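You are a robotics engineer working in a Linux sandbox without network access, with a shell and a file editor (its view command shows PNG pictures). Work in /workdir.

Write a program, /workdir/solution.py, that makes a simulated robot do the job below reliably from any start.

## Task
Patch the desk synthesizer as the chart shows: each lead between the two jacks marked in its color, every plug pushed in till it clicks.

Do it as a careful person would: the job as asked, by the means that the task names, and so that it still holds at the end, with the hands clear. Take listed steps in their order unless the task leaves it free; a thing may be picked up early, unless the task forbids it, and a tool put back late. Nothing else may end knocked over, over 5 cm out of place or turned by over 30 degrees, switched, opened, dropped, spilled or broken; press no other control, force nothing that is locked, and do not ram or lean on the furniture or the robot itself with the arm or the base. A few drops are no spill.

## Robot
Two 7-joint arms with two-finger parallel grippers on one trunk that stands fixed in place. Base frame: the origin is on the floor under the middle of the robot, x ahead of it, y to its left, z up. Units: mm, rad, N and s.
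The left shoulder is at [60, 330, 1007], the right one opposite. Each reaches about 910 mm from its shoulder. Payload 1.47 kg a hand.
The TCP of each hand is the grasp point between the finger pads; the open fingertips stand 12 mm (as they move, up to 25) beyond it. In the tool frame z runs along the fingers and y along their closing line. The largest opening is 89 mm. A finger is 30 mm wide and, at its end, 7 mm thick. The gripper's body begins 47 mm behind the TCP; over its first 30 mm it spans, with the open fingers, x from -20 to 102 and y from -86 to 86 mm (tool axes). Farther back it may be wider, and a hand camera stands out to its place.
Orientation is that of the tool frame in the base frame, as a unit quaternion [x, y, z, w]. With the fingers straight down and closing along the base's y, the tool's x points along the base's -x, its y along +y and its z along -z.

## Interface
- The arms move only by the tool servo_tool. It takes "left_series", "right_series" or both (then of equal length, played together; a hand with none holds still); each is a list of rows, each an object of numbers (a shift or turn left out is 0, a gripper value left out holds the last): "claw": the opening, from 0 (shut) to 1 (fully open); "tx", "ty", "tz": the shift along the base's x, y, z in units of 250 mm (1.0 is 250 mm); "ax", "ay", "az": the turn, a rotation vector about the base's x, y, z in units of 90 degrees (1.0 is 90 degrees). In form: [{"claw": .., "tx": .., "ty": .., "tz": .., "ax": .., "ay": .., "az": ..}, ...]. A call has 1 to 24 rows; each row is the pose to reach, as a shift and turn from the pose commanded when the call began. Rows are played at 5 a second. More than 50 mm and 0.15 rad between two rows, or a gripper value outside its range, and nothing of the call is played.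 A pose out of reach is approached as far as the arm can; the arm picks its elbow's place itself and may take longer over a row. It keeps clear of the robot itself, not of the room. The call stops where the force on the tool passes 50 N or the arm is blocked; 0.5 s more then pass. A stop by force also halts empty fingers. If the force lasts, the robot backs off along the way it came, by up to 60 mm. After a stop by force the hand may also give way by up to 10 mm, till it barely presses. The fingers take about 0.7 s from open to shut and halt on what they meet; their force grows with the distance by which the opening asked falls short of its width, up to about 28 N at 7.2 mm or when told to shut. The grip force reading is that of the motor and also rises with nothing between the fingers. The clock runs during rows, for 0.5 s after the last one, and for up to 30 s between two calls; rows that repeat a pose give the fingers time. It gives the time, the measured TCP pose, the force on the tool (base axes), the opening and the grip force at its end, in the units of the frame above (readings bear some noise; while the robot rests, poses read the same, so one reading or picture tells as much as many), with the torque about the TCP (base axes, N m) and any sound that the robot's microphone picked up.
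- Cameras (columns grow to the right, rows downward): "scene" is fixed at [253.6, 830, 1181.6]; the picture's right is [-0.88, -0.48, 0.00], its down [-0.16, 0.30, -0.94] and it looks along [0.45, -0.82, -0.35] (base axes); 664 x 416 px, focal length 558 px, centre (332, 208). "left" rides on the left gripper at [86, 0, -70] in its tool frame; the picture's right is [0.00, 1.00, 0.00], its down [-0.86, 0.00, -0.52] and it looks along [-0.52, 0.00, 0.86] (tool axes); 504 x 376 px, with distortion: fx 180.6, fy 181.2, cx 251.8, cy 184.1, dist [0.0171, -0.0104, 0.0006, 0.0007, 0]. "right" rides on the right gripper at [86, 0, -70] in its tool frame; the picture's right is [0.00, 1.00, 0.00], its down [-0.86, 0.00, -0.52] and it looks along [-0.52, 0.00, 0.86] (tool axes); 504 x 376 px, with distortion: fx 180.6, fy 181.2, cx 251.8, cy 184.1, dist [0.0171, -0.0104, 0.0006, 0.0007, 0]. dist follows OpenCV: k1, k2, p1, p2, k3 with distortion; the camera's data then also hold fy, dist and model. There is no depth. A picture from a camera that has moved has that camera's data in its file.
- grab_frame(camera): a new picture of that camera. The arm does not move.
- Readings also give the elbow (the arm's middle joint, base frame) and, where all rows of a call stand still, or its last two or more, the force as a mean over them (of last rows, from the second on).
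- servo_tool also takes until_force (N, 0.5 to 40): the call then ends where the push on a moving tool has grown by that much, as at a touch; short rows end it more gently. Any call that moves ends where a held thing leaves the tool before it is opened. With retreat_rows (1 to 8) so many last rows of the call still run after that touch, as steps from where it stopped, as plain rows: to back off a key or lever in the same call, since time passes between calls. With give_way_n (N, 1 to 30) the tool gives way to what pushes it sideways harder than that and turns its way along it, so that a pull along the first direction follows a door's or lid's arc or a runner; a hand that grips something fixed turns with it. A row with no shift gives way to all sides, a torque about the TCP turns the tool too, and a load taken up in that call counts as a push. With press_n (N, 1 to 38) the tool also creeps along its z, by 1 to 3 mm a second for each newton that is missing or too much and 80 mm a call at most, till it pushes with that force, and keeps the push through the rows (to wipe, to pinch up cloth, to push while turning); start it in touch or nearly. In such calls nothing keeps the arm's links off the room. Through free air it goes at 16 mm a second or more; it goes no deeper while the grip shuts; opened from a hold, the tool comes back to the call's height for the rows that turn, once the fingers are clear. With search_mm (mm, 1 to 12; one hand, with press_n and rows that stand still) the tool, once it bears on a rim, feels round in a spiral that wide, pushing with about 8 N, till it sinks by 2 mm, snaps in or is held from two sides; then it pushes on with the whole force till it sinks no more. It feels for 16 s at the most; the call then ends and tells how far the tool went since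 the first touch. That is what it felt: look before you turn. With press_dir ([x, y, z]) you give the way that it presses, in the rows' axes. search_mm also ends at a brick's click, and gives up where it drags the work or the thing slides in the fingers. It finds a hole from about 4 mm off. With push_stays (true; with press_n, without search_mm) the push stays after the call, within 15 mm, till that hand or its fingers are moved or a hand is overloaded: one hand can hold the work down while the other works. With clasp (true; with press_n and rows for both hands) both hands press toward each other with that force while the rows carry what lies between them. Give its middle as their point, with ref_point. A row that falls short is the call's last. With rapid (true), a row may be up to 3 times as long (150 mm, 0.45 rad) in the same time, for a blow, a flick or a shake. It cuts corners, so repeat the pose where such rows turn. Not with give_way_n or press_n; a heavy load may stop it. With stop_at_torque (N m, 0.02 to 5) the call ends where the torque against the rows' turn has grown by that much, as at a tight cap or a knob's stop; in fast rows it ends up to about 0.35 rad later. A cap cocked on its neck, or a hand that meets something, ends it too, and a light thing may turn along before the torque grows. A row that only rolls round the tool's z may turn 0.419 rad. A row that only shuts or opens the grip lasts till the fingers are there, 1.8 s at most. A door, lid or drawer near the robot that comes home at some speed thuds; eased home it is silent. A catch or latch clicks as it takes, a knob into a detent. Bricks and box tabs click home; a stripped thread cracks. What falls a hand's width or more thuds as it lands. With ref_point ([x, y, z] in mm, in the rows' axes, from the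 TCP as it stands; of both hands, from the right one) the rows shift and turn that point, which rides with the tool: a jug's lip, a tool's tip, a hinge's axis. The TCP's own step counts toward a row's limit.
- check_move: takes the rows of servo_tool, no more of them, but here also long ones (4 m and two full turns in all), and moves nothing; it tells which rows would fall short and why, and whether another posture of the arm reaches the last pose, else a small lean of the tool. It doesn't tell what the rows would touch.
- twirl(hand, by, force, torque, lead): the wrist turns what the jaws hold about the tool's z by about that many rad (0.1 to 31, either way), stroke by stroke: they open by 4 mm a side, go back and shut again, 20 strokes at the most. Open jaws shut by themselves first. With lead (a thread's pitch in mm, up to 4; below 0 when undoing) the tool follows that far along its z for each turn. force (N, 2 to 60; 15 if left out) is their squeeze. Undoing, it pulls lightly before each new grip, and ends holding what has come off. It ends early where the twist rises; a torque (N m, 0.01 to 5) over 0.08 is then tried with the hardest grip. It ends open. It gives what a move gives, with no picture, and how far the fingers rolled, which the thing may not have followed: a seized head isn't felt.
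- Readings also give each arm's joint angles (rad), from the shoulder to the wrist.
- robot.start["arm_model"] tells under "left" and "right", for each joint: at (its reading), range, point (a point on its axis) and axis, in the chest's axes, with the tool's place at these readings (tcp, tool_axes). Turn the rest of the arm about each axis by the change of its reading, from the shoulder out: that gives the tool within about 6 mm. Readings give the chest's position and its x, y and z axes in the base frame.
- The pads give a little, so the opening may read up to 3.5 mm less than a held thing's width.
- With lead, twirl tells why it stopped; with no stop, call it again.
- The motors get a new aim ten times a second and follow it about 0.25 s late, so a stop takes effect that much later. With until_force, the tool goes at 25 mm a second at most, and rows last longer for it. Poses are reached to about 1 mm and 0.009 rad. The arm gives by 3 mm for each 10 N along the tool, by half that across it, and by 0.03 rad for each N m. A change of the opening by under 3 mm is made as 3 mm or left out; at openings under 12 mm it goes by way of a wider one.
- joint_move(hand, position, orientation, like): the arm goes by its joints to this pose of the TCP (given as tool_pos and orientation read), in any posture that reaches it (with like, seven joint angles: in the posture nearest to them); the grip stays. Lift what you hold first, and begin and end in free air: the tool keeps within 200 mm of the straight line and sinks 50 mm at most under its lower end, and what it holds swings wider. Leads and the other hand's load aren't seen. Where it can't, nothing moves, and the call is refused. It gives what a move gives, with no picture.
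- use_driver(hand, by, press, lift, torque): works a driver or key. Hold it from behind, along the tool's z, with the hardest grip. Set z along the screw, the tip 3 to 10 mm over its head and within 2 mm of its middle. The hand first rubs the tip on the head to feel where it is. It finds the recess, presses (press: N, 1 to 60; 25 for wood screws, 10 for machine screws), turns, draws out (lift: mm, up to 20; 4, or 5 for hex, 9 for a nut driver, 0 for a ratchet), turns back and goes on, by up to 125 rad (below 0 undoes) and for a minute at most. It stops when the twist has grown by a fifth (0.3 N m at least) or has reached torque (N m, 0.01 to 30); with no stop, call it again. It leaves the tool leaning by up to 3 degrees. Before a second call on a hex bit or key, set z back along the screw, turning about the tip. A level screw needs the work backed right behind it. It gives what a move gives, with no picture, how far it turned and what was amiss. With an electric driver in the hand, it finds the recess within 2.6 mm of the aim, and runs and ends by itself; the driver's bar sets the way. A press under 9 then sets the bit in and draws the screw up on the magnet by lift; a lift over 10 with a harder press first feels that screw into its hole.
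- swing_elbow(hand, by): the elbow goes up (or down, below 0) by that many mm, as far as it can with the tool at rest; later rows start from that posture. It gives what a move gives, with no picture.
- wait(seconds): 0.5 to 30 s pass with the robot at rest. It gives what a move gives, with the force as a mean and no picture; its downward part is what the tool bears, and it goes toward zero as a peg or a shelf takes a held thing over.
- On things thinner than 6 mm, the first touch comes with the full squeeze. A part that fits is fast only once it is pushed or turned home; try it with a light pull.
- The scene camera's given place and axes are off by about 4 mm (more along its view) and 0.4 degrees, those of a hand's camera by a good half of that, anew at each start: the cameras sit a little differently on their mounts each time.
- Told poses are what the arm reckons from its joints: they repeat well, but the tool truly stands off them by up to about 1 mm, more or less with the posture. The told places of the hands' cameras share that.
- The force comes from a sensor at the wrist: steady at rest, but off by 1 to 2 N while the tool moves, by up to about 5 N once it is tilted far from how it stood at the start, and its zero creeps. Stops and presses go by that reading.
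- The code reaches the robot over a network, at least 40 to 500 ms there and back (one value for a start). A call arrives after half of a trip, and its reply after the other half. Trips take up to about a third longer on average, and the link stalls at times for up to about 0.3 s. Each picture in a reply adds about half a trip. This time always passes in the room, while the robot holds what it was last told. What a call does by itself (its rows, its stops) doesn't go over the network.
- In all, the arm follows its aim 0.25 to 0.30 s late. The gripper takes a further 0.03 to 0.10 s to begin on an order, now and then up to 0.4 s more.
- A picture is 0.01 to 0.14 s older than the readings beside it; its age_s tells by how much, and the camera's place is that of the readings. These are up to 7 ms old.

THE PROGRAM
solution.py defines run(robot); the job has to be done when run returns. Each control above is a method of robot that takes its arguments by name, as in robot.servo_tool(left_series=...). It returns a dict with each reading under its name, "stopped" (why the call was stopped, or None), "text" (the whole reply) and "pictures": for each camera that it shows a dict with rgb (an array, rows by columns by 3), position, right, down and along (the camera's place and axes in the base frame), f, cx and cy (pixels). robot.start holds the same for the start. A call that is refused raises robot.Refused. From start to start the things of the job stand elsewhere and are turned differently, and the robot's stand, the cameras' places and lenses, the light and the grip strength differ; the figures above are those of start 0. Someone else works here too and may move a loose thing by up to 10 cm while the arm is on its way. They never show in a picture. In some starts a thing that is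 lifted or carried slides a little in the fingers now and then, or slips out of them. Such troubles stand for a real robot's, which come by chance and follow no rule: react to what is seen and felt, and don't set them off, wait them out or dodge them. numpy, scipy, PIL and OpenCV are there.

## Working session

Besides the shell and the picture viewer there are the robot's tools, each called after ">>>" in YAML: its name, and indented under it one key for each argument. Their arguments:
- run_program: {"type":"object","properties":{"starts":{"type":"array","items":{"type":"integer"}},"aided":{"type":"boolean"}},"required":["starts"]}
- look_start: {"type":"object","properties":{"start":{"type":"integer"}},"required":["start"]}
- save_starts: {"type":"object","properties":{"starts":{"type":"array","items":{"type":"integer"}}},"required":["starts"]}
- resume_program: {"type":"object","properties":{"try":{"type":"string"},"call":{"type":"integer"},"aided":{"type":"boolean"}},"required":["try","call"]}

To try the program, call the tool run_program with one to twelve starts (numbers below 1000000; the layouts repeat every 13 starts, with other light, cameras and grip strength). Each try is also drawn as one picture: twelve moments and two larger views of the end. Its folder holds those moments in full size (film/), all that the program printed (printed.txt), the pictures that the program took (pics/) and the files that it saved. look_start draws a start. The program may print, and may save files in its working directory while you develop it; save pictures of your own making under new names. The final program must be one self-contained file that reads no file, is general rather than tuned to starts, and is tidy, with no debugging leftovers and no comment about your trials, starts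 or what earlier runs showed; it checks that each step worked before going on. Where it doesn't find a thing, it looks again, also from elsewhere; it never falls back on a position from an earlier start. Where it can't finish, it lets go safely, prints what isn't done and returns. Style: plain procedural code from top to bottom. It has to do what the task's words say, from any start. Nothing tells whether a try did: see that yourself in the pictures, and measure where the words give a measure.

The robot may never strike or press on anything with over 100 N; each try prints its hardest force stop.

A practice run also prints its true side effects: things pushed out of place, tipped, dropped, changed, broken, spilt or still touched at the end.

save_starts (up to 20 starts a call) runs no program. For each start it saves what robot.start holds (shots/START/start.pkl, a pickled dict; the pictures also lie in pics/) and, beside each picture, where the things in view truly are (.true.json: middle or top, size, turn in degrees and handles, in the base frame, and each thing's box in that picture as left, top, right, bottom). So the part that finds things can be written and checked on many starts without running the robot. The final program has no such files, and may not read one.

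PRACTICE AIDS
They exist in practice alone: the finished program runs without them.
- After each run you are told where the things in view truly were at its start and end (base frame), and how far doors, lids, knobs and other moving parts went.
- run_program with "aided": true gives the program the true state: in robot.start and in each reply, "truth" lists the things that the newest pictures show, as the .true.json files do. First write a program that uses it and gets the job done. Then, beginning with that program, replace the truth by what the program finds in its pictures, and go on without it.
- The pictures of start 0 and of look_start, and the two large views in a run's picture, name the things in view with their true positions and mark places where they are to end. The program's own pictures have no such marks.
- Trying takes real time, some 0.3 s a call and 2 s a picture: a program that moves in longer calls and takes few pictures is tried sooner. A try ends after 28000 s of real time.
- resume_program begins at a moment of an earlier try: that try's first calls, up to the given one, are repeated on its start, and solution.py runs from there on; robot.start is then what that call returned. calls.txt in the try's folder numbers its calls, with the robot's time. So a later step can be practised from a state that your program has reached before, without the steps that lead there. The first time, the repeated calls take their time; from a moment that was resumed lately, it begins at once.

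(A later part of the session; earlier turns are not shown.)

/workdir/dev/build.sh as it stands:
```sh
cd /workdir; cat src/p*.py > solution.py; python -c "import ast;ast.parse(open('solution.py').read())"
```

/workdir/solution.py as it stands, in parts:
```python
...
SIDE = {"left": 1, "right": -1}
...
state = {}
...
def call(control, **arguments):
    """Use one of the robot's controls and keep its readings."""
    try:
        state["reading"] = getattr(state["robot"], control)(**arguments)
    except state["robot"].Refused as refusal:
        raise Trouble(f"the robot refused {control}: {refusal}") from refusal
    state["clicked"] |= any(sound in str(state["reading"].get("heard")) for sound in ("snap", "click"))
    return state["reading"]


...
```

>>> run_program:
  starts: [100,101,102,103,104,105,106,107,108,109,110,111]
  aided: false

```text
start 100: the program ran to its end; ended at 950 s after 635 calls; force stops 0; side effects: none; picture: runs/041_start100/film.png
truly, at the start (base frame, mm): red patch lead middle [534.0, 291.0, 743.0]; red plug middle [640.0, 287.0, 746.0], turned -103.0 degrees; red plug middle [631.0, 248.0, 746.0], turned -103.0 degrees; blue patch lead middle [734.0, -426.0, 743.0]; blue plug middle [818.0, -359.0, 746.0], turned -65.0 degrees; blue plug middle [835.0, -395.0, 746.0], turned -65.0 degrees; green patch lead middle [586.0, 145.0, 743.0]; green plug middle [677.0, 200.0, 746.0], turned -70.0 degrees; green plug middle [691.0, 162.0, 746.0], turned -70.0 degrees; yellow patch lead middle [644.0, -301.0, 743.0]; orange patch lead middle [757.0, 229.0, 743.0]; orange plug middle [860.0, 256.0, 746.0], turned -85.0 degrees; orange plug middle [864.0, 216.0, 746.0], turned -85.0 degrees; purple patch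 lead middle [586.0, -377.0, 743.0]; purple plug middle [693.0, -374.0, 746.0], turned -99.0 degrees; purple plug middle [686.0, -414.0, 746.0], turned -99.0 degrees
truly, at the end (base frame, mm): red patch lead middle [700.0, -13.0, 878.0]; red plug middle [649.0, 92.0, 808.0], turned -122.0 degrees; red plug middle [692.0, -129.0, 808.0], turned -100.0 degrees; blue patch lead middle [719.0, 33.0, 881.0]; blue plug middle [648.0, 24.0, 808.0], turned 114.0 degrees; blue plug middle [692.0, 75.0, 808.0], turned 116.0 degrees; green patch lead middle [721.0, -19.0, 870.0]; green plug middle [648.0, -10.0, 809.0], turned -119.0 degrees; green plug middle [692.0, -61.0, 808.0], turned -112.0 degrees; yellow patch lead middle [692.0, -176.0, 903.0]; yellow plug middle [692.0, -197.0, 808.0], turned 112.0 degrees; yellow plug middle [648.0, -146.0, 809.0], turned 118.0 degrees; orange patch lead middle [680.0, -115.0, 898.0]; orange plug middle [648.0, -180.0, 809.0], turned 81.0 degrees; orange plug middle [648.0, -44.0, 808.0], turned 55.0 degrees; purple patch lead middle [692.0, -109.0, 894.0]
truly, parts that move: envelope knob turns from 0 (shut) to 270 (open) degrees: 0 at the start, 0 to 0 on the way, 0 at the end; filter knob turns from 0 (shut) to 270 (open) degrees: 0 at the start, 0 to 0 on the way, 0 at the end; wobble knob turns from 0 (shut) to 270 (open) degrees: 0 at the start, 0 to 0 on the way, 0 at the end; oscillator knob turns from 0 (shut) to 270 (open) degrees: 0 at the start, 0 to 0 on the way, 0 at the end
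All leads are patched as the chart shows.

start 101: the program ran to its end; ended at 1047 s after 641 calls; force stops 0; side effects: none; picture: runs/041_start101/film.png
truly, at the start (base frame, mm): red patch lead middle [718.0, 298.0, 743.0]; red plug middle [813.0, 286.0, 746.0], turned -90.0 degrees; red plug middle [813.0, 246.0, 746.0], turned -90.0 degrees; blue patch lead middle [759.0, -418.0, 743.0]; blue plug middle [864.0, -396.0, 746.0], turned -89.0 degrees; green patch lead middle [604.0, 225.0, 743.0]; green plug middle [695.0, 281.0, 746.0], turned -69.0 degrees; green plug middle [709.0, 243.0, 746.0], turned -69.0 degrees; yellow patch lead middle [514.0, -236.0, 743.0]; yellow plug middle [621.0, -228.0, 746.0], turned -96.0 degrees; yellow plug middle [616.0, -268.0, 746.0], turned -96.0 degrees; orange patch lead middle [631.0, 425.0, 743.0]; orange plug middle [732.0, 460.0, 746.0], turned -82.0 degrees; orange plug middle [738.0, 421.0, 746.0], turned -82.0 degrees; purple patch lead middle [610.0, -336.0, 743.0]; purple plug middle [717.0, -326.0, 746.0], turned -96.0 degrees
truly, at the end (base frame, mm): red patch lead middle [664.0, 56.0, 878.0]; red plug middle [618.0, 159.0, 808.0], turned -127.0 degrees; red plug middle [656.0, -63.0, 808.0], turned -118.0 degrees; blue patch lead middle [690.0, 99.0, 867.0]; blue plug middle [661.0, 141.0, 809.0], turned -18.0 degrees; blue plug middle [616.0, 91.0, 808.0], turned -55.0 degrees; green patch lead middle [685.0, 57.0, 848.0]; green plug middle [658.0, 5.0, 808.0], turned 97.0 degrees; green plug middle [615.0, 57.0, 808.0], turned 43.0 degrees; yellow patch lead middle [654.0, -114.0, 903.0]; yellow plug middle [654.0, -131.0, 808.0], turned 132.0 degrees; yellow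 plug middle [612.0, -79.0, 808.0], turned 79.0 degrees; orange patch lead middle [641.0, -50.0, 898.0]; orange plug middle [611.0, -113.0, 808.0], turned 64.0 degrees; orange plug middle [614.0, 23.0, 808.0], turned 58.0 degrees; purple patch lead middle [656.0, -40.0, 890.0]
truly, parts that move: filter knob turns from 0 (shut) to 270 (open) degrees: 0 at the start, 0 to 0 on the way, 0 at the end; amplifier knob turns from 0 (shut) to 270 (open) degrees: 0 at the start, 0 to 0 on the way, 0 at the end; envelope knob turns from 0 (shut) to 270 (open) degrees: 0 at the start, 0 to 0 on the way, 0 at the end; wobble knob turns from 0 (shut) to 270 (open) degrees: 0 at the start, 0 to 0 on the way, 0 at the end; oscillator knob turns from 0 (shut) to 270 (open) degrees: 0 at the start, 0 to 0 on the way, 0 at the end
All leads are patched as the chart shows.

start 102: the program ran to its end; ended at 997 s after 651 calls; force stops 1, the hardest at 50 N; side effects: none; picture: runs/041_start102/film.png
truly, at the start (base frame, mm): red patch lead middle [705.0, 251.0, 743.0]; red plug middle [811.0, 263.0, 746.0], turned -95.0 degrees; red plug middle [808.0, 223.0, 746.0], turned -95.0 degrees; blue patch lead middle [767.0, -477.0, 747.0]; blue plug middle [873.0, -489.0, 746.0], turned -109.0 degrees; blue plug middle [860.0, -527.0, 746.0], turned -109.0 degrees; green patch lead middle [650.0, 121.0, 743.0]; green plug middle [744.0, 171.0, 746.0], turned -73.0 degrees; green plug middle [755.0, 132.0, 746.0], turned -73.0 degrees; yellow patch lead middle [707.0, -413.0, 743.0]; yellow plug middle [792.0, -350.0, 746.0], turned -62.0 degrees; yellow plug middle [811.0, -385.0, 746.0], turned -62.0 degrees; orange patch lead middle [506.0,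 299.0, 742.0]; orange plug middle [609.0, 328.0, 746.0], turned -85.0 degrees; orange plug middle [613.0, 288.0, 746.0], turned -85.0 degrees; purple patch lead middle [633.0, -496.0, 743.0]
truly, at the end (base frame, mm): red patch lead middle [663.0, -58.0, 877.0]; red plug middle [605.0, 45.0, 808.0], turned -121.0 degrees; red plug middle [661.0, -173.0, 808.0], turned -114.0 degrees; blue patch lead middle [678.0, -11.0, 882.0]; blue plug middle [609.0, -22.0, 808.0], turned 118.0 degrees; blue plug middle [650.0, 31.0, 808.0], turned 122.0 degrees; green patch lead middle [685.0, -61.0, 868.0]; green plug middle [657.0, -105.0, 808.0], turned 65.0 degrees; green plug middle [610.0, -56.0, 809.0], turned 55.0 degrees; yellow patch lead middle [669.0, -214.0, 901.0]; yellow plug middle [618.0, -192.0, 808.0], turned -56.0 degrees; yellow plug middle [665.0, -241.0, 808.0], turned -73.0 degrees; orange patch lead middle [648.0, -157.0, 894.0]; orange plug middle [612.0, -90.0, 808.0], turned -128.0 degrees; orange plug middle [620.0, -226.0, 808.0], turned -99.0 degrees; purple patch lead middle [656.0, -151.0, 891.0]
truly, parts that move: wobble knob turns from 0 (shut) to 270 (open) degrees: 0 at the start, 0 to 0 on the way, 0 at the end; oscillator knob turns from 0 (shut) to 270 (open) degrees: 0 at the start, 0 to 0 on the way, 0 at the end; amplifier knob turns from 0 (shut) to 270 (open) degrees: 0 at the start, 0 to 0 on the way, 0 at the end; filter knob turns from 0 (shut) to 270 (open) degrees: 0 at the start, 0 to 0 on the way, 0 at the end; envelope knob turns from 0 (shut) to 270 (open) degrees: 0 at the start, 0 to 0 on the way, 0 at the end
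All leads are patched as the chart shows.

start 103: the program ran to its end; ended at 1015 s after 619 calls; force stops 0; side effects: none; picture: runs/041_start103/film.png
truly, at the start (base frame, mm): red patch lead middle [547.0, 206.0, 743.0]; red plug middle [651.0, 224.0, 746.0], turned -91.0 degrees; red plug middle [651.0, 184.0, 746.0], turned -91.0 degrees; blue patch lead middle [598.0, -449.0, 743.0]; blue plug middle [699.0, -484.0, 746.0], turned -120.0 degrees; blue plug middle [679.0, -519.0, 746.0], turned -120.0 degrees; green patch lead middle [690.0, 141.0, 743.0]; green plug middle [787.0, 185.0, 746.0], turned -77.0 degrees; green plug middle [796.0, 146.0, 746.0], turned -77.0 degrees; yellow patch lead middle [633.0, -338.0, 743.0]; yellow plug middle [740.0, -329.0, 746.0], turned -96.0 degrees; yellow plug middle [736.0, -369.0, 746.0], turned -96.0 degrees; orange patch lead middle [508.0, 355.0, 742.0]; orange plug middle [615.0, 345.0, 746.0], turned -106.0 degrees; orange plug middle [604.0, 307.0, 746.0], turned -106.0 degrees; purple patch lead middle [689.0, -512.0, 747.0]
truly, at the end (base frame, mm): red patch lead middle [721.0, -47.0, 878.0]; red plug middle [671.0, 62.0, 809.0], turned -126.0 degrees; red plug middle [711.0, -159.0, 808.0], turned -114.0 degrees; blue patch lead middle [740.0, 2.0, 870.0]; blue plug middle [715.0, 45.0, 808.0], turned -41.0 degrees; blue plug middle [670.0, -6.0, 808.0], turned -58.0 degrees; green patch lead middle [743.0, -50.0, 867.0]; green plug middle [712.0, -91.0, 808.0], turned 73.0 degrees; green plug middle [669.0, -39.0, 808.0], turned 52.0 degrees; yellow patch lead middle [722.0, -207.0, 897.0]; yellow plug middle [710.0, -227.0, 808.0], turned 111.0 degrees; yellow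 plug middle [667.0, -175.0, 808.0], turned 114.0 degrees; orange patch lead middle [698.0, -145.0, 896.0]; orange plug middle [666.0, -209.0, 808.0], turned 62.0 degrees; orange plug middle [668.0, -73.0, 809.0], turned 61.0 degrees; purple patch lead middle [696.0, -150.0, 887.0]
All leads are patched as the chart shows.

start 104: the program ran to its end; ended at 1054 s after 631 calls; force stops 0; side effects: none; picture: runs/041_start104/film.png
truly, at the start (base frame, mm): red patch lead middle [697.0, 275.0, 743.0]; red plug middle [804.0, 279.0, 746.0], turned -99.0 degrees; red plug middle [798.0, 239.0, 746.0], turned -99.0 degrees; blue patch lead middle [739.0, -392.0, 743.0]; blue plug middle [816.0, -314.0, 746.0], turned -70.0 degrees; blue plug middle [829.0, -352.0, 746.0], turned -70.0 degrees; green patch lead middle [617.0, 174.0, 743.0]; green plug middle [713.0, 221.0, 746.0], turned -75.0 degrees; green plug middle [723.0, 182.0, 746.0], turned -75.0 degrees; yellow patch lead middle [617.0, -297.0, 743.0]; yellow plug middle [723.0, -279.0, 746.0], turned -91.0 degrees; yellow plug middle [722.0, -319.0, 746.0], turned -91.0 degrees; orange patch lead middle [613.0, 339.0, 743.0]; orange plug middle [705.0, 393.0, 746.0], turned -70.0 degrees; orange plug middle [719.0, 356.0, 746.0], turned -70.0 degrees; purple patch lead middle [570.0, -378.0, 743.0]
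truly, at the end (base frame, mm): red patch lead middle [717.0, -4.0, 878.0]; red plug middle [686.0, 109.0, 808.0], turned -129.0 degrees; red plug middle [691.0, -116.0, 808.0], turned -123.0 degrees; blue patch lead middle [743.0, 32.0, 873.0]; blue plug middle [726.0, 85.0, 808.0], turned -48.0 degrees; blue plug middle [674.0, 43.0, 808.0], turned -57.0 degrees; green patch lead middle [739.0, -14.0, 858.0]; green plug middle [668.0, 9.0, 808.0], turned -133.0 degrees; green plug middle [702.0, -49.0, 808.0], turned -124.0 degrees; yellow patch lead middle [696.0, -157.0, 898.0]; yellow plug middle [644.0, -125.0, 808.0], turned -67.0 degrees; yellow plug middle [679.0, -183.0, 808.0], turned -59.0 degrees; orange patch lead middle [681.0, -101.0, 895.0]; orange plug middle [662.0, -24.0, 808.0], turned -129.0 degrees; orange plug middle [639.0, -158.0, 808.0], turned -108.0 degrees; purple patch lead middle [696.0, -93.0, 886.0]
All leads are patched as the chart shows.

start 105: the program ran to its end; ended at 1044 s after 634 calls; force stops 0; side effects: none; picture: runs/041_start105/film.png
truly, at the start (base frame, mm): red patch lead middle [587.0, 303.0, 745.0]; red plug middle [670.0, 361.0, 746.0], turned 132.0 degrees; red plug middle [687.0, 333.0, 747.0], turned 103.0 degrees; blue patch lead middle [626.0, -397.0, 743.0]; blue plug middle [719.0, -345.0, 746.0], turned -71.0 degrees; blue plug middle [732.0, -383.0, 746.0], turned -71.0 degrees; green patch lead middle [738.0, 272.0, 743.0]; green plug middle [829.0, 327.0, 746.0], turned -70.0 degrees; green plug middle [843.0, 290.0, 746.0], turned -70.0 degrees; yellow patch lead middle [694.0, -238.0, 743.0]; yellow plug middle [796.0, -208.0, 746.0], turned -85.0 degrees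; yellow plug middle [800.0, -248.0, 746.0], turned -85.0 degrees; orange patch lead middle [630.0, 439.0, 743.0]; orange plug middle [714.0, 509.0, 746.0], turned -59.0 degrees; orange plug middle [729.0, 471.0, 746.0], turned -59.0 degrees; purple patch lead middle [607.0, -308.0, 743.0]
truly, at the end (base frame, mm): red patch lead middle [717.0, 98.0, 871.0]; red plug middle [652.0, 200.0, 808.0], turned -120.0 degrees; red plug middle [719.0, -15.0, 808.0], turned -72.0 degrees; blue patch lead middle [735.0, 152.0, 868.0]; blue plug middle [659.0, 132.0, 808.0], turned 121.0 degrees; blue plug middle [697.0, 188.0, 808.0], turned 121.0 degrees; green patch lead middle [737.0, 100.0, 859.0]; green plug middle [712.0, 52.0, 808.0], turned 86.0 degrees; green plug middle [663.0, 98.0, 809.0], turned 58.0 degrees; yellow patch lead middle [722.0, -63.0, 904.0]; yellow plug middle [678.0, -37.0, 808.0], turned -53.0 degrees; yellow plug middle [727.0, -83.0, 809.0], turned -56.0 degrees; orange patch lead middle [707.0, -3.0, 895.0]; orange plug middle [682.0, -71.0, 808.0], turned 67.0 degrees; orange plug middle [667.0, 65.0, 808.0], turned 53.0 degrees; purple patch lead middle [715.0, 7.0, 892.0]
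All leads are patched as the chart shows.

start 106: the program ran to its end; ended at 1011 s after 673 calls; force stops 0; side effects: none; picture: runs/041_start106/film.png
truly, at the start (base frame, mm): red patch lead middle [617.0, 180.0, 744.0]; red plug middle [705.0, 243.0, 746.0], turned -63.0 degrees; red plug middle [720.0, 201.0, 746.0], turned -67.0 degrees; blue patch lead middle [739.0, -426.0, 743.0]; blue plug middle [846.0, -426.0, 746.0], turned -101.0 degrees; blue plug middle [839.0, -466.0, 746.0], turned -101.0 degrees; green patch lead middle [659.0, 189.0, 744.0]; green plug middle [760.0, 149.0, 746.0], turned -121.0 degrees; green plug middle [736.0, 119.0, 746.0], turned -123.0 degrees; yellow patch lead middle [644.0, -345.0, 743.0]; yellow plug middle [754.0, -335.0, 746.0], turned -94.0 degrees; yellow plug middle [743.0, -375.0, 746.0], turned -95.0 degrees; orange patch lead middle [503.0, 379.0, 742.0]; orange plug middle [607.0, 355.0, 746.0], turned -114.0 degrees; orange plug middle [591.0, 318.0, 746.0], turned -114.0 degrees; purple patch lead middle [558.0, -411.0, 743.0]
truly, at the end (base frame, mm): red patch lead middle [687.0, -66.0, 878.0]; red plug middle [640.0, 42.0, 808.0], turned -124.0 degrees; red plug middle [677.0, -180.0, 808.0], turned -114.0 degrees; blue patch lead middle [709.0, -18.0, 881.0]; blue plug middle [638.0, -26.0, 808.0], turned 117.0 degrees; blue plug middle [683.0, 24.0, 808.0], turned 113.0 degrees; green patch lead middle [710.0, -73.0, 872.0]; green plug middle [679.0, -112.0, 808.0], turned 77.0 degrees; green plug middle [637.0, -60.0, 808.0], turned 59.0 degrees; yellow patch lead middle [680.0, -230.0, 901.0]; yellow plug middle [675.0, -248.0, 808.0], turned 108.0 degrees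; yellow plug middle [633.0, -196.0, 808.0], turned 116.0 degrees; orange patch lead middle [667.0, -167.0, 896.0]; orange plug middle [632.0, -230.0, 808.0], turned 64.0 degrees; orange plug middle [636.0, -94.0, 809.0], turned 55.0 degrees; purple patch lead middle [678.0, -153.0, 889.0]
green lead: it has to be laid out and taken again
All leads are patched as the chart shows.

start 107: the program ran to its end; ended at 914 s after 628 calls; force stops 0; side effects: none; picture: runs/041_start107/film.png
truly, at the start (base frame, mm): red patch lead middle [693.0, 405.0, 744.0]; red plug middle [797.0, 412.0, 746.0], turned -97.0 degrees; red plug middle [797.0, 378.0, 746.0], turned -96.0 degrees; blue patch lead middle [713.0, -221.0, 743.0]; blue plug middle [820.0, -219.0, 746.0], turned -100.0 degrees; blue plug middle [813.0, -259.0, 746.0], turned -100.0 degrees; green patch lead middle [628.0, 276.0, 743.0]; green plug middle [719.0, 331.0, 746.0], turned -70.0 degrees; yellow patch lead middle [601.0, -219.0, 743.0]; yellow plug middle [699.0, -177.0, 746.0], turned -79.0 degrees; yellow plug middle [708.0, -217.0, 746.0], turned -76.0 degrees; orange patch lead middle [598.0, 436.0, 743.0]; orange plug middle [687.0, 506.0, 746.0], turned -63.0 degrees; orange plug middle [695.0, 461.0, 747.0], turned -55.0 degrees; purple patch lead middle [614.0, -314.0, 743.0]; purple plug middle [710.0, -269.0, 746.0], turned -76.0 degrees
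truly, at the end (base frame, mm): red patch lead middle [679.0, 98.0, 879.0]; red plug middle [638.0, 209.0, 808.0], turned -110.0 degrees; red plug middle [667.0, -14.0, 808.0], turned -117.0 degrees; blue patch lead middle [705.0, 147.0, 874.0]; blue plug middle [634.0, 141.0, 808.0], turned 128.0 degrees; blue plug middle [681.0, 189.0, 808.0], turned 116.0 degrees; green patch lead middle [702.0, 106.0, 858.0]; green plug middle [672.0, 53.0, 808.0], turned 70.0 degrees; green plug middle [631.0, 107.0, 808.0], turned 58.0 degrees; yellow patch lead middle [685.0, -56.0, 891.0]; yellow plug middle [663.0, -82.0, 808.0], turned 124.0 degrees; yellow plug middle [623.0, -28.0, 808.0], turned 114.0 degrees; orange patch lead middle [652.0, 1.0, 897.0]; orange plug middle [629.0, 73.0, 808.0], turned -126.0 degrees; orange plug middle [621.0, -63.0, 808.0], turned -112.0 degrees; purple patch lead middle [662.0, -3.0, 891.0]
All leads are patched as the chart shows.

start 108: the program ran to its end; ended at 901 s after 621 calls; force stops 0; side effects: none; picture: runs/041_start108/film.png
truly, at the start (base frame, mm): red patch lead middle [736.0, 255.0, 743.0]; red plug middle [839.0, 268.0, 746.0], turned -97.0 degrees; red plug middle [840.0, 227.0, 746.0], turned -93.0 degrees; blue patch lead middle [730.0, -423.0, 743.0]; blue plug middle [824.0, -370.0, 746.0], turned -96.0 degrees; blue plug middle [820.0, -410.0, 746.0], turned -96.0 degrees; green patch lead middle [651.0, 256.0, 744.0]; green plug middle [758.0, 241.0, 746.0], turned -104.0 degrees; green plug middle [747.0, 221.0, 746.0], turned -98.0 degrees; yellow patch lead middle [625.0, -318.0, 743.0]; yellow plug middle [724.0, -277.0, 746.0], turned -79.0 degrees; yellow plug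 middle [732.0, -317.0, 746.0], turned -79.0 degrees; orange patch lead middle [746.0, 333.0, 743.0]; orange plug middle [838.0, 387.0, 746.0], turned -71.0 degrees; orange plug middle [852.0, 349.0, 746.0], turned -71.0 degrees; purple patch lead middle [628.0, -383.0, 743.0]
truly, at the end (base frame, mm): red patch lead middle [686.0, -1.0, 879.0]; red plug middle [635.0, 106.0, 808.0], turned -125.0 degrees; red plug middle [678.0, -115.0, 808.0], turned -120.0 degrees; blue patch lead middle [708.0, 56.0, 874.0]; blue plug middle [679.0, 89.0, 808.0], turned 38.0 degrees; blue plug middle [635.0, 38.0, 808.0], turned -27.0 degrees; green patch lead middle [703.0, -6.0, 875.0]; green plug middle [635.0, 4.0, 808.0], turned -121.0 degrees; green plug middle [678.0, -47.0, 808.0], turned -117.0 degrees; yellow patch lead middle [685.0, -167.0, 899.0]; yellow plug middle [678.0, -183.0, 808.0], turned 121.0 degrees; yellow plug middle [634.0, -132.0, 808.0], turned 113.0 degrees; orange patch lead middle [666.0, -101.0, 899.0]; orange plug middle [634.0, -166.0, 808.0], turned 68.0 degrees; orange plug middle [634.0, -30.0, 809.0], turned 60.0 degrees; purple patch lead middle [676.0, -89.0, 892.0]
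All leads are patched as the chart shows.

start 109: the program ran to its end; ended at 1074 s after 679 calls; force stops 0; side effects: none; picture: runs/041_start109/film.png
truly, at the start (base frame, mm): red patch lead middle [584.0, 282.0, 746.0]; red plug middle [682.0, 273.0, 746.0], turned 93.0 degrees; red plug middle [671.0, 223.0, 746.0], turned 53.0 degrees; blue patch lead middle [719.0, -439.0, 743.0]; blue plug middle [819.0, -477.0, 746.0], turned -121.0 degrees; blue plug middle [798.0, -511.0, 746.0], turned -121.0 degrees; green patch lead middle [656.0, 216.0, 743.0]; green plug middle [760.0, 188.0, 746.0], turned -116.0 degrees; green plug middle [740.0, 153.0, 746.0], turned -114.0 degrees; yellow patch lead middle [564.0, -351.0, 743.0]; yellow plug middle [667.0, -323.0, 746.0], turned -85.0 degrees; yellow plug middle [670.0, -362.0, 746.0], turned -85.0 degrees; orange patch lead middle [590.0, 264.0, 746.0]; orange plug middle [663.0, 339.0, 746.0], turned -58.0 degrees; orange plug middle [695.0, 301.0, 746.0], turned -63.0 degrees; purple patch lead middle [666.0, -379.0, 744.0]
truly, at the end (base frame, mm): red patch lead middle [743.0, -55.0, 875.0]; red plug middle [718.0, -165.0, 808.0], turned 94.0 degrees; red plug middle [709.0, 60.0, 808.0], turned 68.0 degrees; blue patch lead middle [771.0, -7.0, 877.0]; blue plug middle [698.0, -7.0, 808.0], turned 117.0 degrees; blue plug middle [750.0, 37.0, 808.0], turned 113.0 degrees; green patch lead middle [763.0, -55.0, 859.0]; green plug middle [693.0, -40.0, 808.0], turned -124.0 degrees; green plug middle [728.0, -98.0, 808.0], turned -142.0 degrees; yellow patch lead middle [724.0, -205.0, 898.0]; yellow plug middle [672.0, -175.0, 808.0], turned -69.0 degrees; yellow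 plug middle [707.0, -232.0, 808.0], turned -71.0 degrees; orange patch lead middle [711.0, -151.0, 891.0]; orange plug middle [688.0, -74.0, 808.0], turned -128.0 degrees; orange plug middle [667.0, -208.0, 808.0], turned -66.0 degrees; purple patch lead middle [711.0, -130.0, 871.0]
red lead: it has to be laid out and taken again
All leads are patched as the chart shows.

start 110: the program ran to its end; ended at 983 s after 641 calls; force stops 0; side effects: none; picture: runs/041_start110/film.png
truly, at the start (base frame, mm): red patch lead middle [686.0, 297.0, 743.0]; red plug middle [783.0, 345.0, 746.0], turned -74.0 degrees; red plug middle [792.0, 305.0, 746.0], turned -74.0 degrees; blue patch lead middle [697.0, -376.0, 743.0]; blue plug middle [801.0, -404.0, 746.0], turned -119.0 degrees; blue plug middle [782.0, -439.0, 746.0], turned -119.0 degrees; green patch lead middle [646.0, 203.0, 751.0]; green plug middle [743.0, 243.0, 746.0], turned 114.0 degrees; green plug middle [746.0, 219.0, 746.0], turned 96.0 degrees; yellow patch lead middle [711.0, -255.0, 743.0]; yellow plug middle [818.0, -250.0, 746.0], turned -98.0 degrees; yellow plug middle [812.0, -290.0, 746.0], turned -98.0 degrees; orange patch lead middle [624.0, 441.0, 743.0]; orange plug middle [727.0, 410.0, 746.0], turned -118.0 degrees; orange plug middle [708.0, 375.0, 746.0], turned -118.0 degrees; purple patch lead middle [571.0, -285.0, 743.0]
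truly, at the end (base frame, mm): red patch lead middle [708.0, 47.0, 884.0]; red plug middle [685.0, 159.0, 808.0], turned -120.0 degrees; red plug middle [685.0, -66.0, 808.0], turned -121.0 degrees; blue patch lead middle [746.0, 91.0, 874.0]; blue plug middle [672.0, 93.0, 808.0], turned 122.0 degrees; blue plug middle [725.0, 134.0, 808.0], turned 110.0 degrees; green patch lead middle [731.0, 33.0, 863.0]; green plug middle [665.0, 59.0, 808.0], turned -130.0 degrees; green plug middle [699.0, 1.0, 809.0], turned -102.0 degrees; yellow patch lead middle [675.0, -120.0, 901.0]; yellow plug middle [672.0, -133.0, 808.0], turned 114.0 degrees; yellow plug middle [639.0, -74.0, 808.0], turned 115.0 degrees; orange patch lead middle [673.0, -48.0, 896.0]; orange plug middle [659.0, 26.0, 808.0], turned -131.0 degrees; orange plug middle [633.0, -107.0, 808.0], turned -124.0 degrees; purple patch lead middle [690.0, -38.0, 890.0]
All leads are patched as the chart shows.

start 111: the program ran to its end; ended at 941 s after 646 calls; force stops 0; side effects: none; picture: runs/041_start111/film.png
truly, at the start (base frame, mm): red patch lead middle [744.0, 294.0, 744.0]; red plug middle [826.0, 363.0, 746.0], turned -61.0 degrees; red plug middle [844.0, 328.0, 746.0], turned -62.0 degrees; blue patch lead middle [588.0, -467.0, 743.0]; blue plug middle [687.0, -428.0, 746.0], turned -79.0 degrees; blue plug middle [695.0, -467.0, 746.0], turned -79.0 degrees; green patch lead middle [744.0, 264.0, 745.0]; green plug middle [849.0, 247.0, 746.0], turned -109.0 degrees; green plug middle [835.0, 208.0, 746.0], turned -112.0 degrees; yellow patch lead middle [619.0, -238.0, 743.0]; yellow plug middle [726.0, -234.0, 746.0], turned -98.0 degrees; yellow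 plug middle [720.0, -273.0, 746.0], turned -98.0 degrees; orange patch lead middle [639.0, 320.0, 743.0]; orange plug middle [709.0, 401.0, 746.0], turned -52.0 degrees; orange plug middle [734.0, 370.0, 746.0], turned -52.0 degrees; purple patch lead middle [661.0, -328.0, 743.0]
truly, at the end (base frame, mm): red patch lead middle [694.0, 49.0, 875.0]; red plug middle [637.0, 156.0, 808.0], turned -125.0 degrees; red plug middle [689.0, -63.0, 808.0], turned -106.0 degrees; blue patch lead middle [708.0, 99.0, 875.0]; blue plug middle [681.0, 140.0, 808.0], turned -75.0 degrees; blue plug middle [639.0, 88.0, 808.0], turned -61.0 degrees; green patch lead middle [715.0, 49.0, 871.0]; green plug middle [686.0, 4.0, 808.0], turned 99.0 degrees; green plug middle [641.0, 54.0, 808.0], turned 65.0 degrees; yellow patch lead middle [701.0, -114.0, 897.0]; yellow plug middle [691.0, -131.0, 808.0], turned 127.0 degrees; yellow plug middle [645.0, -82.0, 808.0], turned 111.0 degrees; orange patch lead middle [677.0, -49.0, 893.0]; orange plug middle [642.0, 20.0, 808.0], turned -120.0 degrees; orange plug middle [647.0, -116.0, 808.0], turned -109.0 degrees; purple patch lead middle [688.0, -41.0, 888.0]
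All leads are patched as the chart shows.
```

```bash
cd /workdir && ls runs/041_start102 runs/041_start102/film && ls runs/041_start102/pics | wc -l && grep -n -i "stop\|force" runs/041_start102/calls.txt | head -40; head -20 runs/041_start102/calls.txt
```

```text
runs/041_start102:
calls.txt
film
film.png
pics
printed.txt
solution.py

runs/041_start102/film:
00_0s.png
01_38s.png
02_79s.png
03_123s.png
04_175s.png
05_249s.png
06_310s.png
07_432s.png
08_598s.png
09_736s.png
10_862s.png
11_997s.png
242
1 3.2 s servo_tool
2 7.7 s joint_move
3 8.5 s servo_tool
4 8.6 s grab_frame
5 10.2 s servo_tool
6 12.9 s joint_move
7 14.6 s servo_tool
8 18.4 s joint_move
9 19.4 s servo_tool
10 19.5 s grab_frame
11 21.2 s servo_tool
12 23.9 s joint_move
13 26.8 s servo_tool
14 26.9 s grab_frame
15 30.9 s servo_tool
16 31.0 s grab_frame
17 32.7 s servo_tool
18 32.9 s grab_frame
19 34.6 s servo_tool
20 34.7 s grab_frame
```

View /workdir/runs/041_start102/film.png

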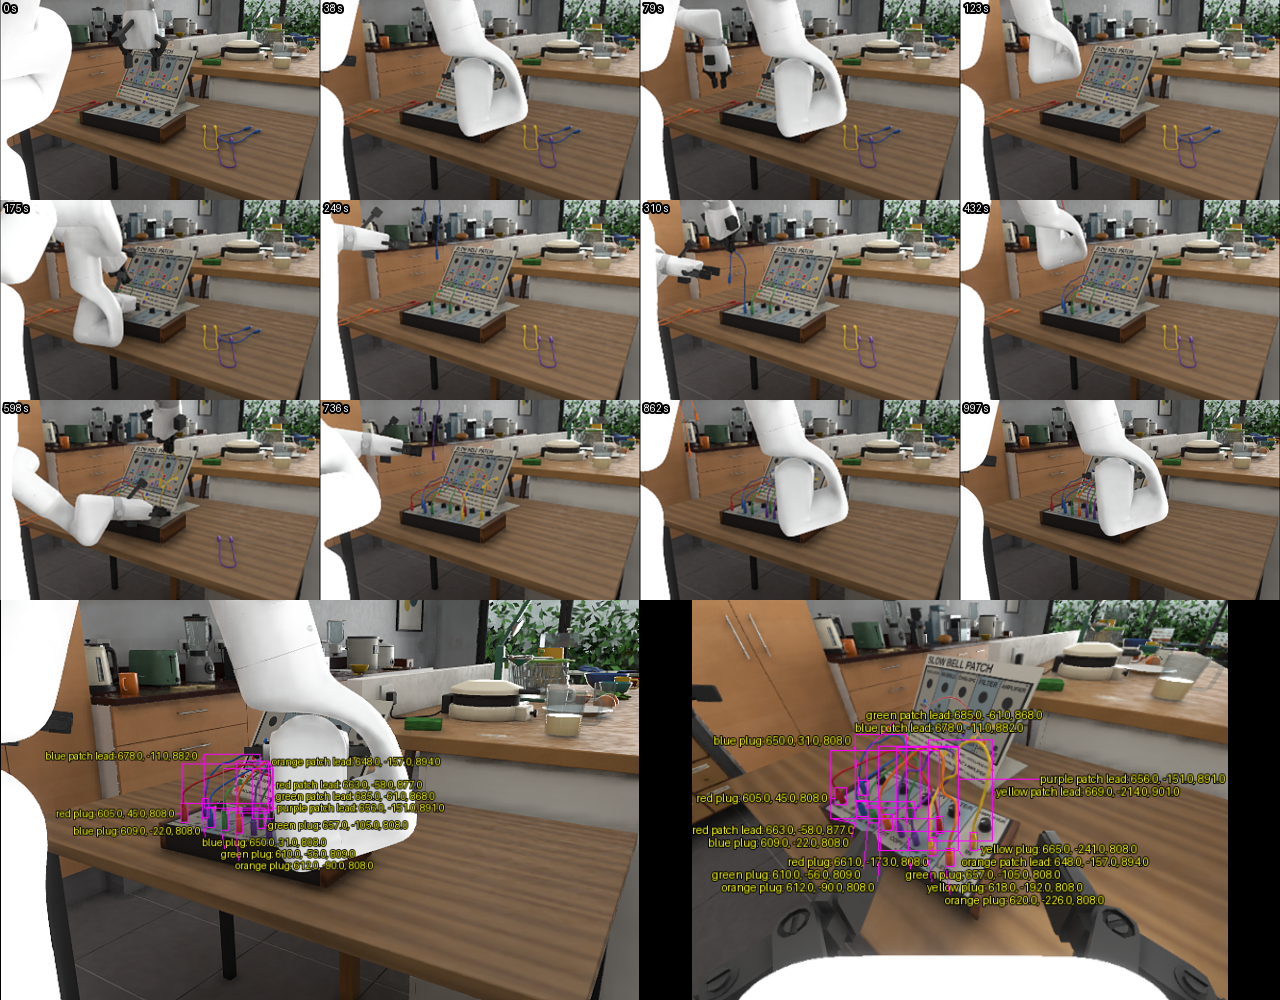

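```bash
cd /workdir && cp solution.py dev/final_a.py && python - <<'EOF'
t = open('dev/final_a.py').read()
a = '''    state["clicked"] |= any('''
b = '''    if state["reading"]["stopped"] and "until_force" not in arguments:
        import traceback
        r = state["reading"]
        with open("log.txt", "a") as f:
            print(r["time"], control, r["stopped"], [s.name for s in traceback.extract_stack()][-6:], [(r[h + "_tool_pos"], r[h + "_contact_force"], r[h + "_opening"]) for h in SIDE], str(arguments)[:300], file=f)
'''
assert t.count(a) == 1
open('solution.py', 'w').write(t.replace(a, b + a))
EOF
cat runs/041_start102/printed.txt
```

```text
All leads are patched as the chart shows.
```

>>> run_program:
  starts: [102]
  aided: false

```text
start 102: the program ran to its end; ended at 1025 s after 691 calls; force stops 1, the hardest at 50 N; side effects: none; picture: runs/042_start102/film.png
truly, at the start (base frame, mm): red patch lead middle [705.0, 251.0, 743.0]; red plug middle [811.0, 263.0, 746.0], turned -95.0 degrees; red plug middle [808.0, 223.0, 746.0], turned -95.0 degrees; blue patch lead middle [767.0, -477.0, 747.0]; blue plug middle [873.0, -489.0, 746.0], turned -109.0 degrees; blue plug middle [860.0, -527.0, 746.0], turned -109.0 degrees; green patch lead middle [650.0, 121.0, 743.0]; green plug middle [744.0, 171.0, 746.0], turned -73.0 degrees; green plug middle [755.0, 132.0, 746.0], turned -73.0 degrees; yellow patch lead middle [707.0, -413.0, 743.0]; yellow plug middle [792.0, -350.0, 746.0], turned -62.0 degrees; yellow plug middle [811.0, -385.0, 746.0], turned -62.0 degrees; orange patch lead middle [506.0, 299.0, 742.0]; orange plug middle [609.0, 328.0, 746.0], turned -85.0 degrees; orange plug middle [613.0,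 288.0, 746.0], turned -85.0 degrees; purple patch lead middle [633.0, -496.0, 743.0]
truly, at the end (base frame, mm): red patch lead middle [662.0, -59.0, 877.0]; red plug middle [604.0, 45.0, 808.0], turned -120.0 degrees; red plug middle [660.0, -173.0, 809.0], turned -116.0 degrees; blue patch lead middle [674.0, -10.0, 879.0]; blue plug middle [649.0, 31.0, 808.0], turned -55.0 degrees; blue plug middle [608.0, -23.0, 808.0], turned -71.0 degrees; green patch lead middle [684.0, -62.0, 871.0]; green plug middle [657.0, -105.0, 808.0], turned 68.0 degrees; green plug middle [610.0, -56.0, 809.0], turned 58.0 degrees; yellow patch lead middle [675.0, -206.0, 896.0]; yellow plug middle [617.0, -192.0, 808.0], turned -48.0 degrees; yellow plug middle [664.0, -241.0, 808.0], turned -78.0 degrees; orange patch lead middle [648.0, -157.0, 895.0]; orange plug middle [612.0, -90.0, 808.0], turned -122.0 degrees; orange plug middle [620.0, -226.0, 808.0], turned -91.0 degrees; purple patch lead middle [656.0, -157.0, 889.0]
truly, parts that move: wobble knob turns from 0 (shut) to 270 (open) degrees: 0 at the start, 0 to 0 on the way, 0 at the end; oscillator knob turns from 0 (shut) to 270 (open) degrees: 0 at the start, 0 to 0 on the way, 0 at the end; amplifier knob turns from 0 (shut) to 270 (open) degrees: 0 at the start, 0 to 0 on the way, 0 at the end; filter knob turns from 0 (shut) to 270 (open) degrees: 0 at the start, 0 to 0 on the way, 0 at the end; envelope knob turns from 0 (shut) to 270 (open) degrees: 0 at the start, 0 to 0 on the way, 0 at the end
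All leads are patched as the chart shows.
```

```bash
cd /workdir && cp dev/final_a.py solution.py && cat runs/042_start102/log.txt
```

```text
275.5 servo_tool stopped in row 10 (left hand): it sank and bears again, or is held from two sides; the commanded pose is now the measured one ['<module>', 'run', 'patch_lead', 'insert', 'enter', 'call'] [([596.7, -20.0, 827.6], [0.0, -0.4, 1.3], 12.3), ([622.9, -41.6, 1041.6], [0.8, -0.1, -0.3], 3.3)] {'left_series': [{}, {}, {}, {}, {}, {}, {}, {}, {}, {}], 'press_n': 9, 'search_mm': 5, 'press_dir': [0, 0, -1]}
329.4 servo_tool stopped in row 10 (left hand): it sank and bears again, or is held from two sides; the commanded pose is now the measured one ['<module>', 'run', 'patch_lead', 'insert', 'enter', 'call'] [([639.2, 33.0, 827.6], [0.4, -0.1, 0.6], 12.1), ([661.8, 0.4, 924.5], [0.5, -0.1, 0.1], 3.3)] {'left_series': [{}, {}, {}, {}, {}, {}, {}, {}, {}, {}], 'press_n': 9, 'search_mm': 5, 'press_dir': [0, 0, -1]}
574.6 servo_tool stopped in row 2 (left hand): the force on the tool passed its limit at 50 N (the readings are from after the stop); the commanded pose is now the measured one ['run', 'patch_lead', 'insert', 'press_home', 'push', 'call'] [([656.4, -236.9, 827.0], [-0.8, 0.5, 1.2], 11.7), ([680.6, -260.7, 1056.2], [0.5, -0.2, -0.7], 2.9)] {'left_series': [{'tx': -0.00044000000000000007, 'ty': 0.001, 'tz': -0.007, 'ax': 0.0, 'ay': 0.0, 'az': 0.0}, {'tx': -0.0008800000000000001, 'ty': 0.002, 'tz': -0.014, 'ax': 0.0, 'ay': 0.0, 'az': 0.0}]}
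603.4 servo_tool stopped in row 2 (left hand): the arm was blocked; the commanded pose is now the measured one ['run', 'patch_lead', 'insert', 'press_home', 'push', 'call'] [([657.3, -236.8, 832.7], [-1.0, 0.4, 1.5], 12.1), ([680.6, -260.9, 1056.5], [0.9, -0.1, -0.5], 2.9)] {'left_series': [{'tx': -0.0005200000000000001, 'ty': 0.0010400000000000001, 'tz': -0.007, 'ax': 0.0003757673935127492, 'ay': 0.001344482996110946, 'az': -7.324279704065396e-05}, {'tx': -0.0010400000000000001, 'ty': 0.0020800000000000003, 'tz': -0.014, 'ax': 0.0007515347870254984, 'ay': 0.0026889659
625.4 servo_tool stopped in row 2 (left hand): the arm was blocked; the commanded pose is now the measured one ['run', 'patch_lead', 'insert', 'press_home', 'push', 'call'] [([658.8, -237.6, 833.8], [0.2, -0.1, 0.9], 11.7), ([680.6, -261.0, 1056.5], [0.6, 0.0, -0.8], 2.9)] {'left_series': [{'tx': -0.0006800000000000002, 'ty': 0.0012000000000000001, 'tz': -0.007, 'ax': 0.00044111606170254593, 'ay': 0.00028007368996983234, 'az': 0.002714168668253613}, {'tx': -0.0013600000000000003, 'ty': 0.0024000000000000002, 'tz': -0.014, 'ax': 0.0008822321234050919, 'ay': 0.000560147
970.2 servo_tool stopped in row 10 (right hand): it sank and bears again, or is held from two sides; the commanded pose is now the measured one ['<module>', 'run', 'patch_lead', 'insert', 'enter', 'call'] [([625.8, -193.9, 920.1], [0.5, 0.0, -0.1], 3.3), ([609.7, -229.1, 827.8], [0.6, 0.6, 0.4], 12.8)] {'right_series': [{}, {}, {}, {}, {}, {}, {}, {}, {}, {}], 'press_n': 9, 'search_mm': 5, 'press_dir': [0, 0, -1]}
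```

```bash
cd /workdir && sh dev/build.sh && grep -c DBG solution.py
```

```text
87
```

>>> run_program:
  starts: [102]
  aided: false

```text
start 102: the program ran to its end; ended at 976 s after 668 calls; force stops 1, the hardest at 50 N; side effects: none; picture: runs/043_start102/film.png
truly, at the start (base frame, mm): red patch lead middle [705.0, 251.0, 743.0]; red plug middle [811.0, 263.0, 746.0], turned -95.0 degrees; red plug middle [808.0, 223.0, 746.0], turned -95.0 degrees; blue patch lead middle [767.0, -477.0, 747.0]; blue plug middle [873.0, -489.0, 746.0], turned -109.0 degrees; blue plug middle [860.0, -527.0, 746.0], turned -109.0 degrees; green patch lead middle [650.0, 121.0, 743.0]; green plug middle [744.0, 171.0, 746.0], turned -73.0 degrees; green plug middle [755.0, 132.0, 746.0], turned -73.0 degrees; yellow patch lead middle [707.0, -413.0, 743.0]; yellow plug middle [792.0, -350.0, 746.0], turned -62.0 degrees; yellow plug middle [811.0, -385.0, 746.0], turned -62.0 degrees; orange patch lead middle [506.0, 299.0, 742.0]; orange plug middle [609.0, 328.0, 746.0], turned -85.0 degrees; orange plug middle [613.0, 288.0, 746.0], turned -85.0 degrees; purple patch lead middle [633.0, -496.0, 743.0]
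truly, at the end (base frame, mm): red patch lead middle [663.0, -59.0, 876.0]; red plug middle [605.0, 45.0, 808.0], turned -119.0 degrees; red plug middle [661.0, -173.0, 808.0], turned -112.0 degrees; blue patch lead middle [676.0, -11.0, 877.0]; blue plug middle [649.0, 31.0, 808.0], turned -60.0 degrees; blue plug middle [609.0, -23.0, 808.0], turned -72.0 degrees; green patch lead middle [686.0, -62.0, 867.0]; green plug middle [657.0, -105.0, 808.0], turned 70.0 degrees; green plug middle [610.0, -56.0, 808.0], turned 53.0 degrees; yellow patch lead middle [675.0, -208.0, 896.0]; yellow plug middle [618.0, -192.0, 808.0], turned -52.0 degrees; yellow plug middle [665.0, -241.0, 808.0], turned -76.0 degrees; orange patch lead middle [649.0, -157.0, 894.0]; orange plug middle [612.0, -90.0, 808.0], turned -129.0 degrees; orange plug middle [620.0, -226.0, 808.0], turned -91.0 degrees; purple patch lead middle [657.0, -161.0, 888.0]
truly, parts that move: wobble knob turns from 0 (shut) to 270 (open) degrees: 0 at the start, 0 to 0 on the way, 0 at the end
All leads are patched as the chart shows.
```

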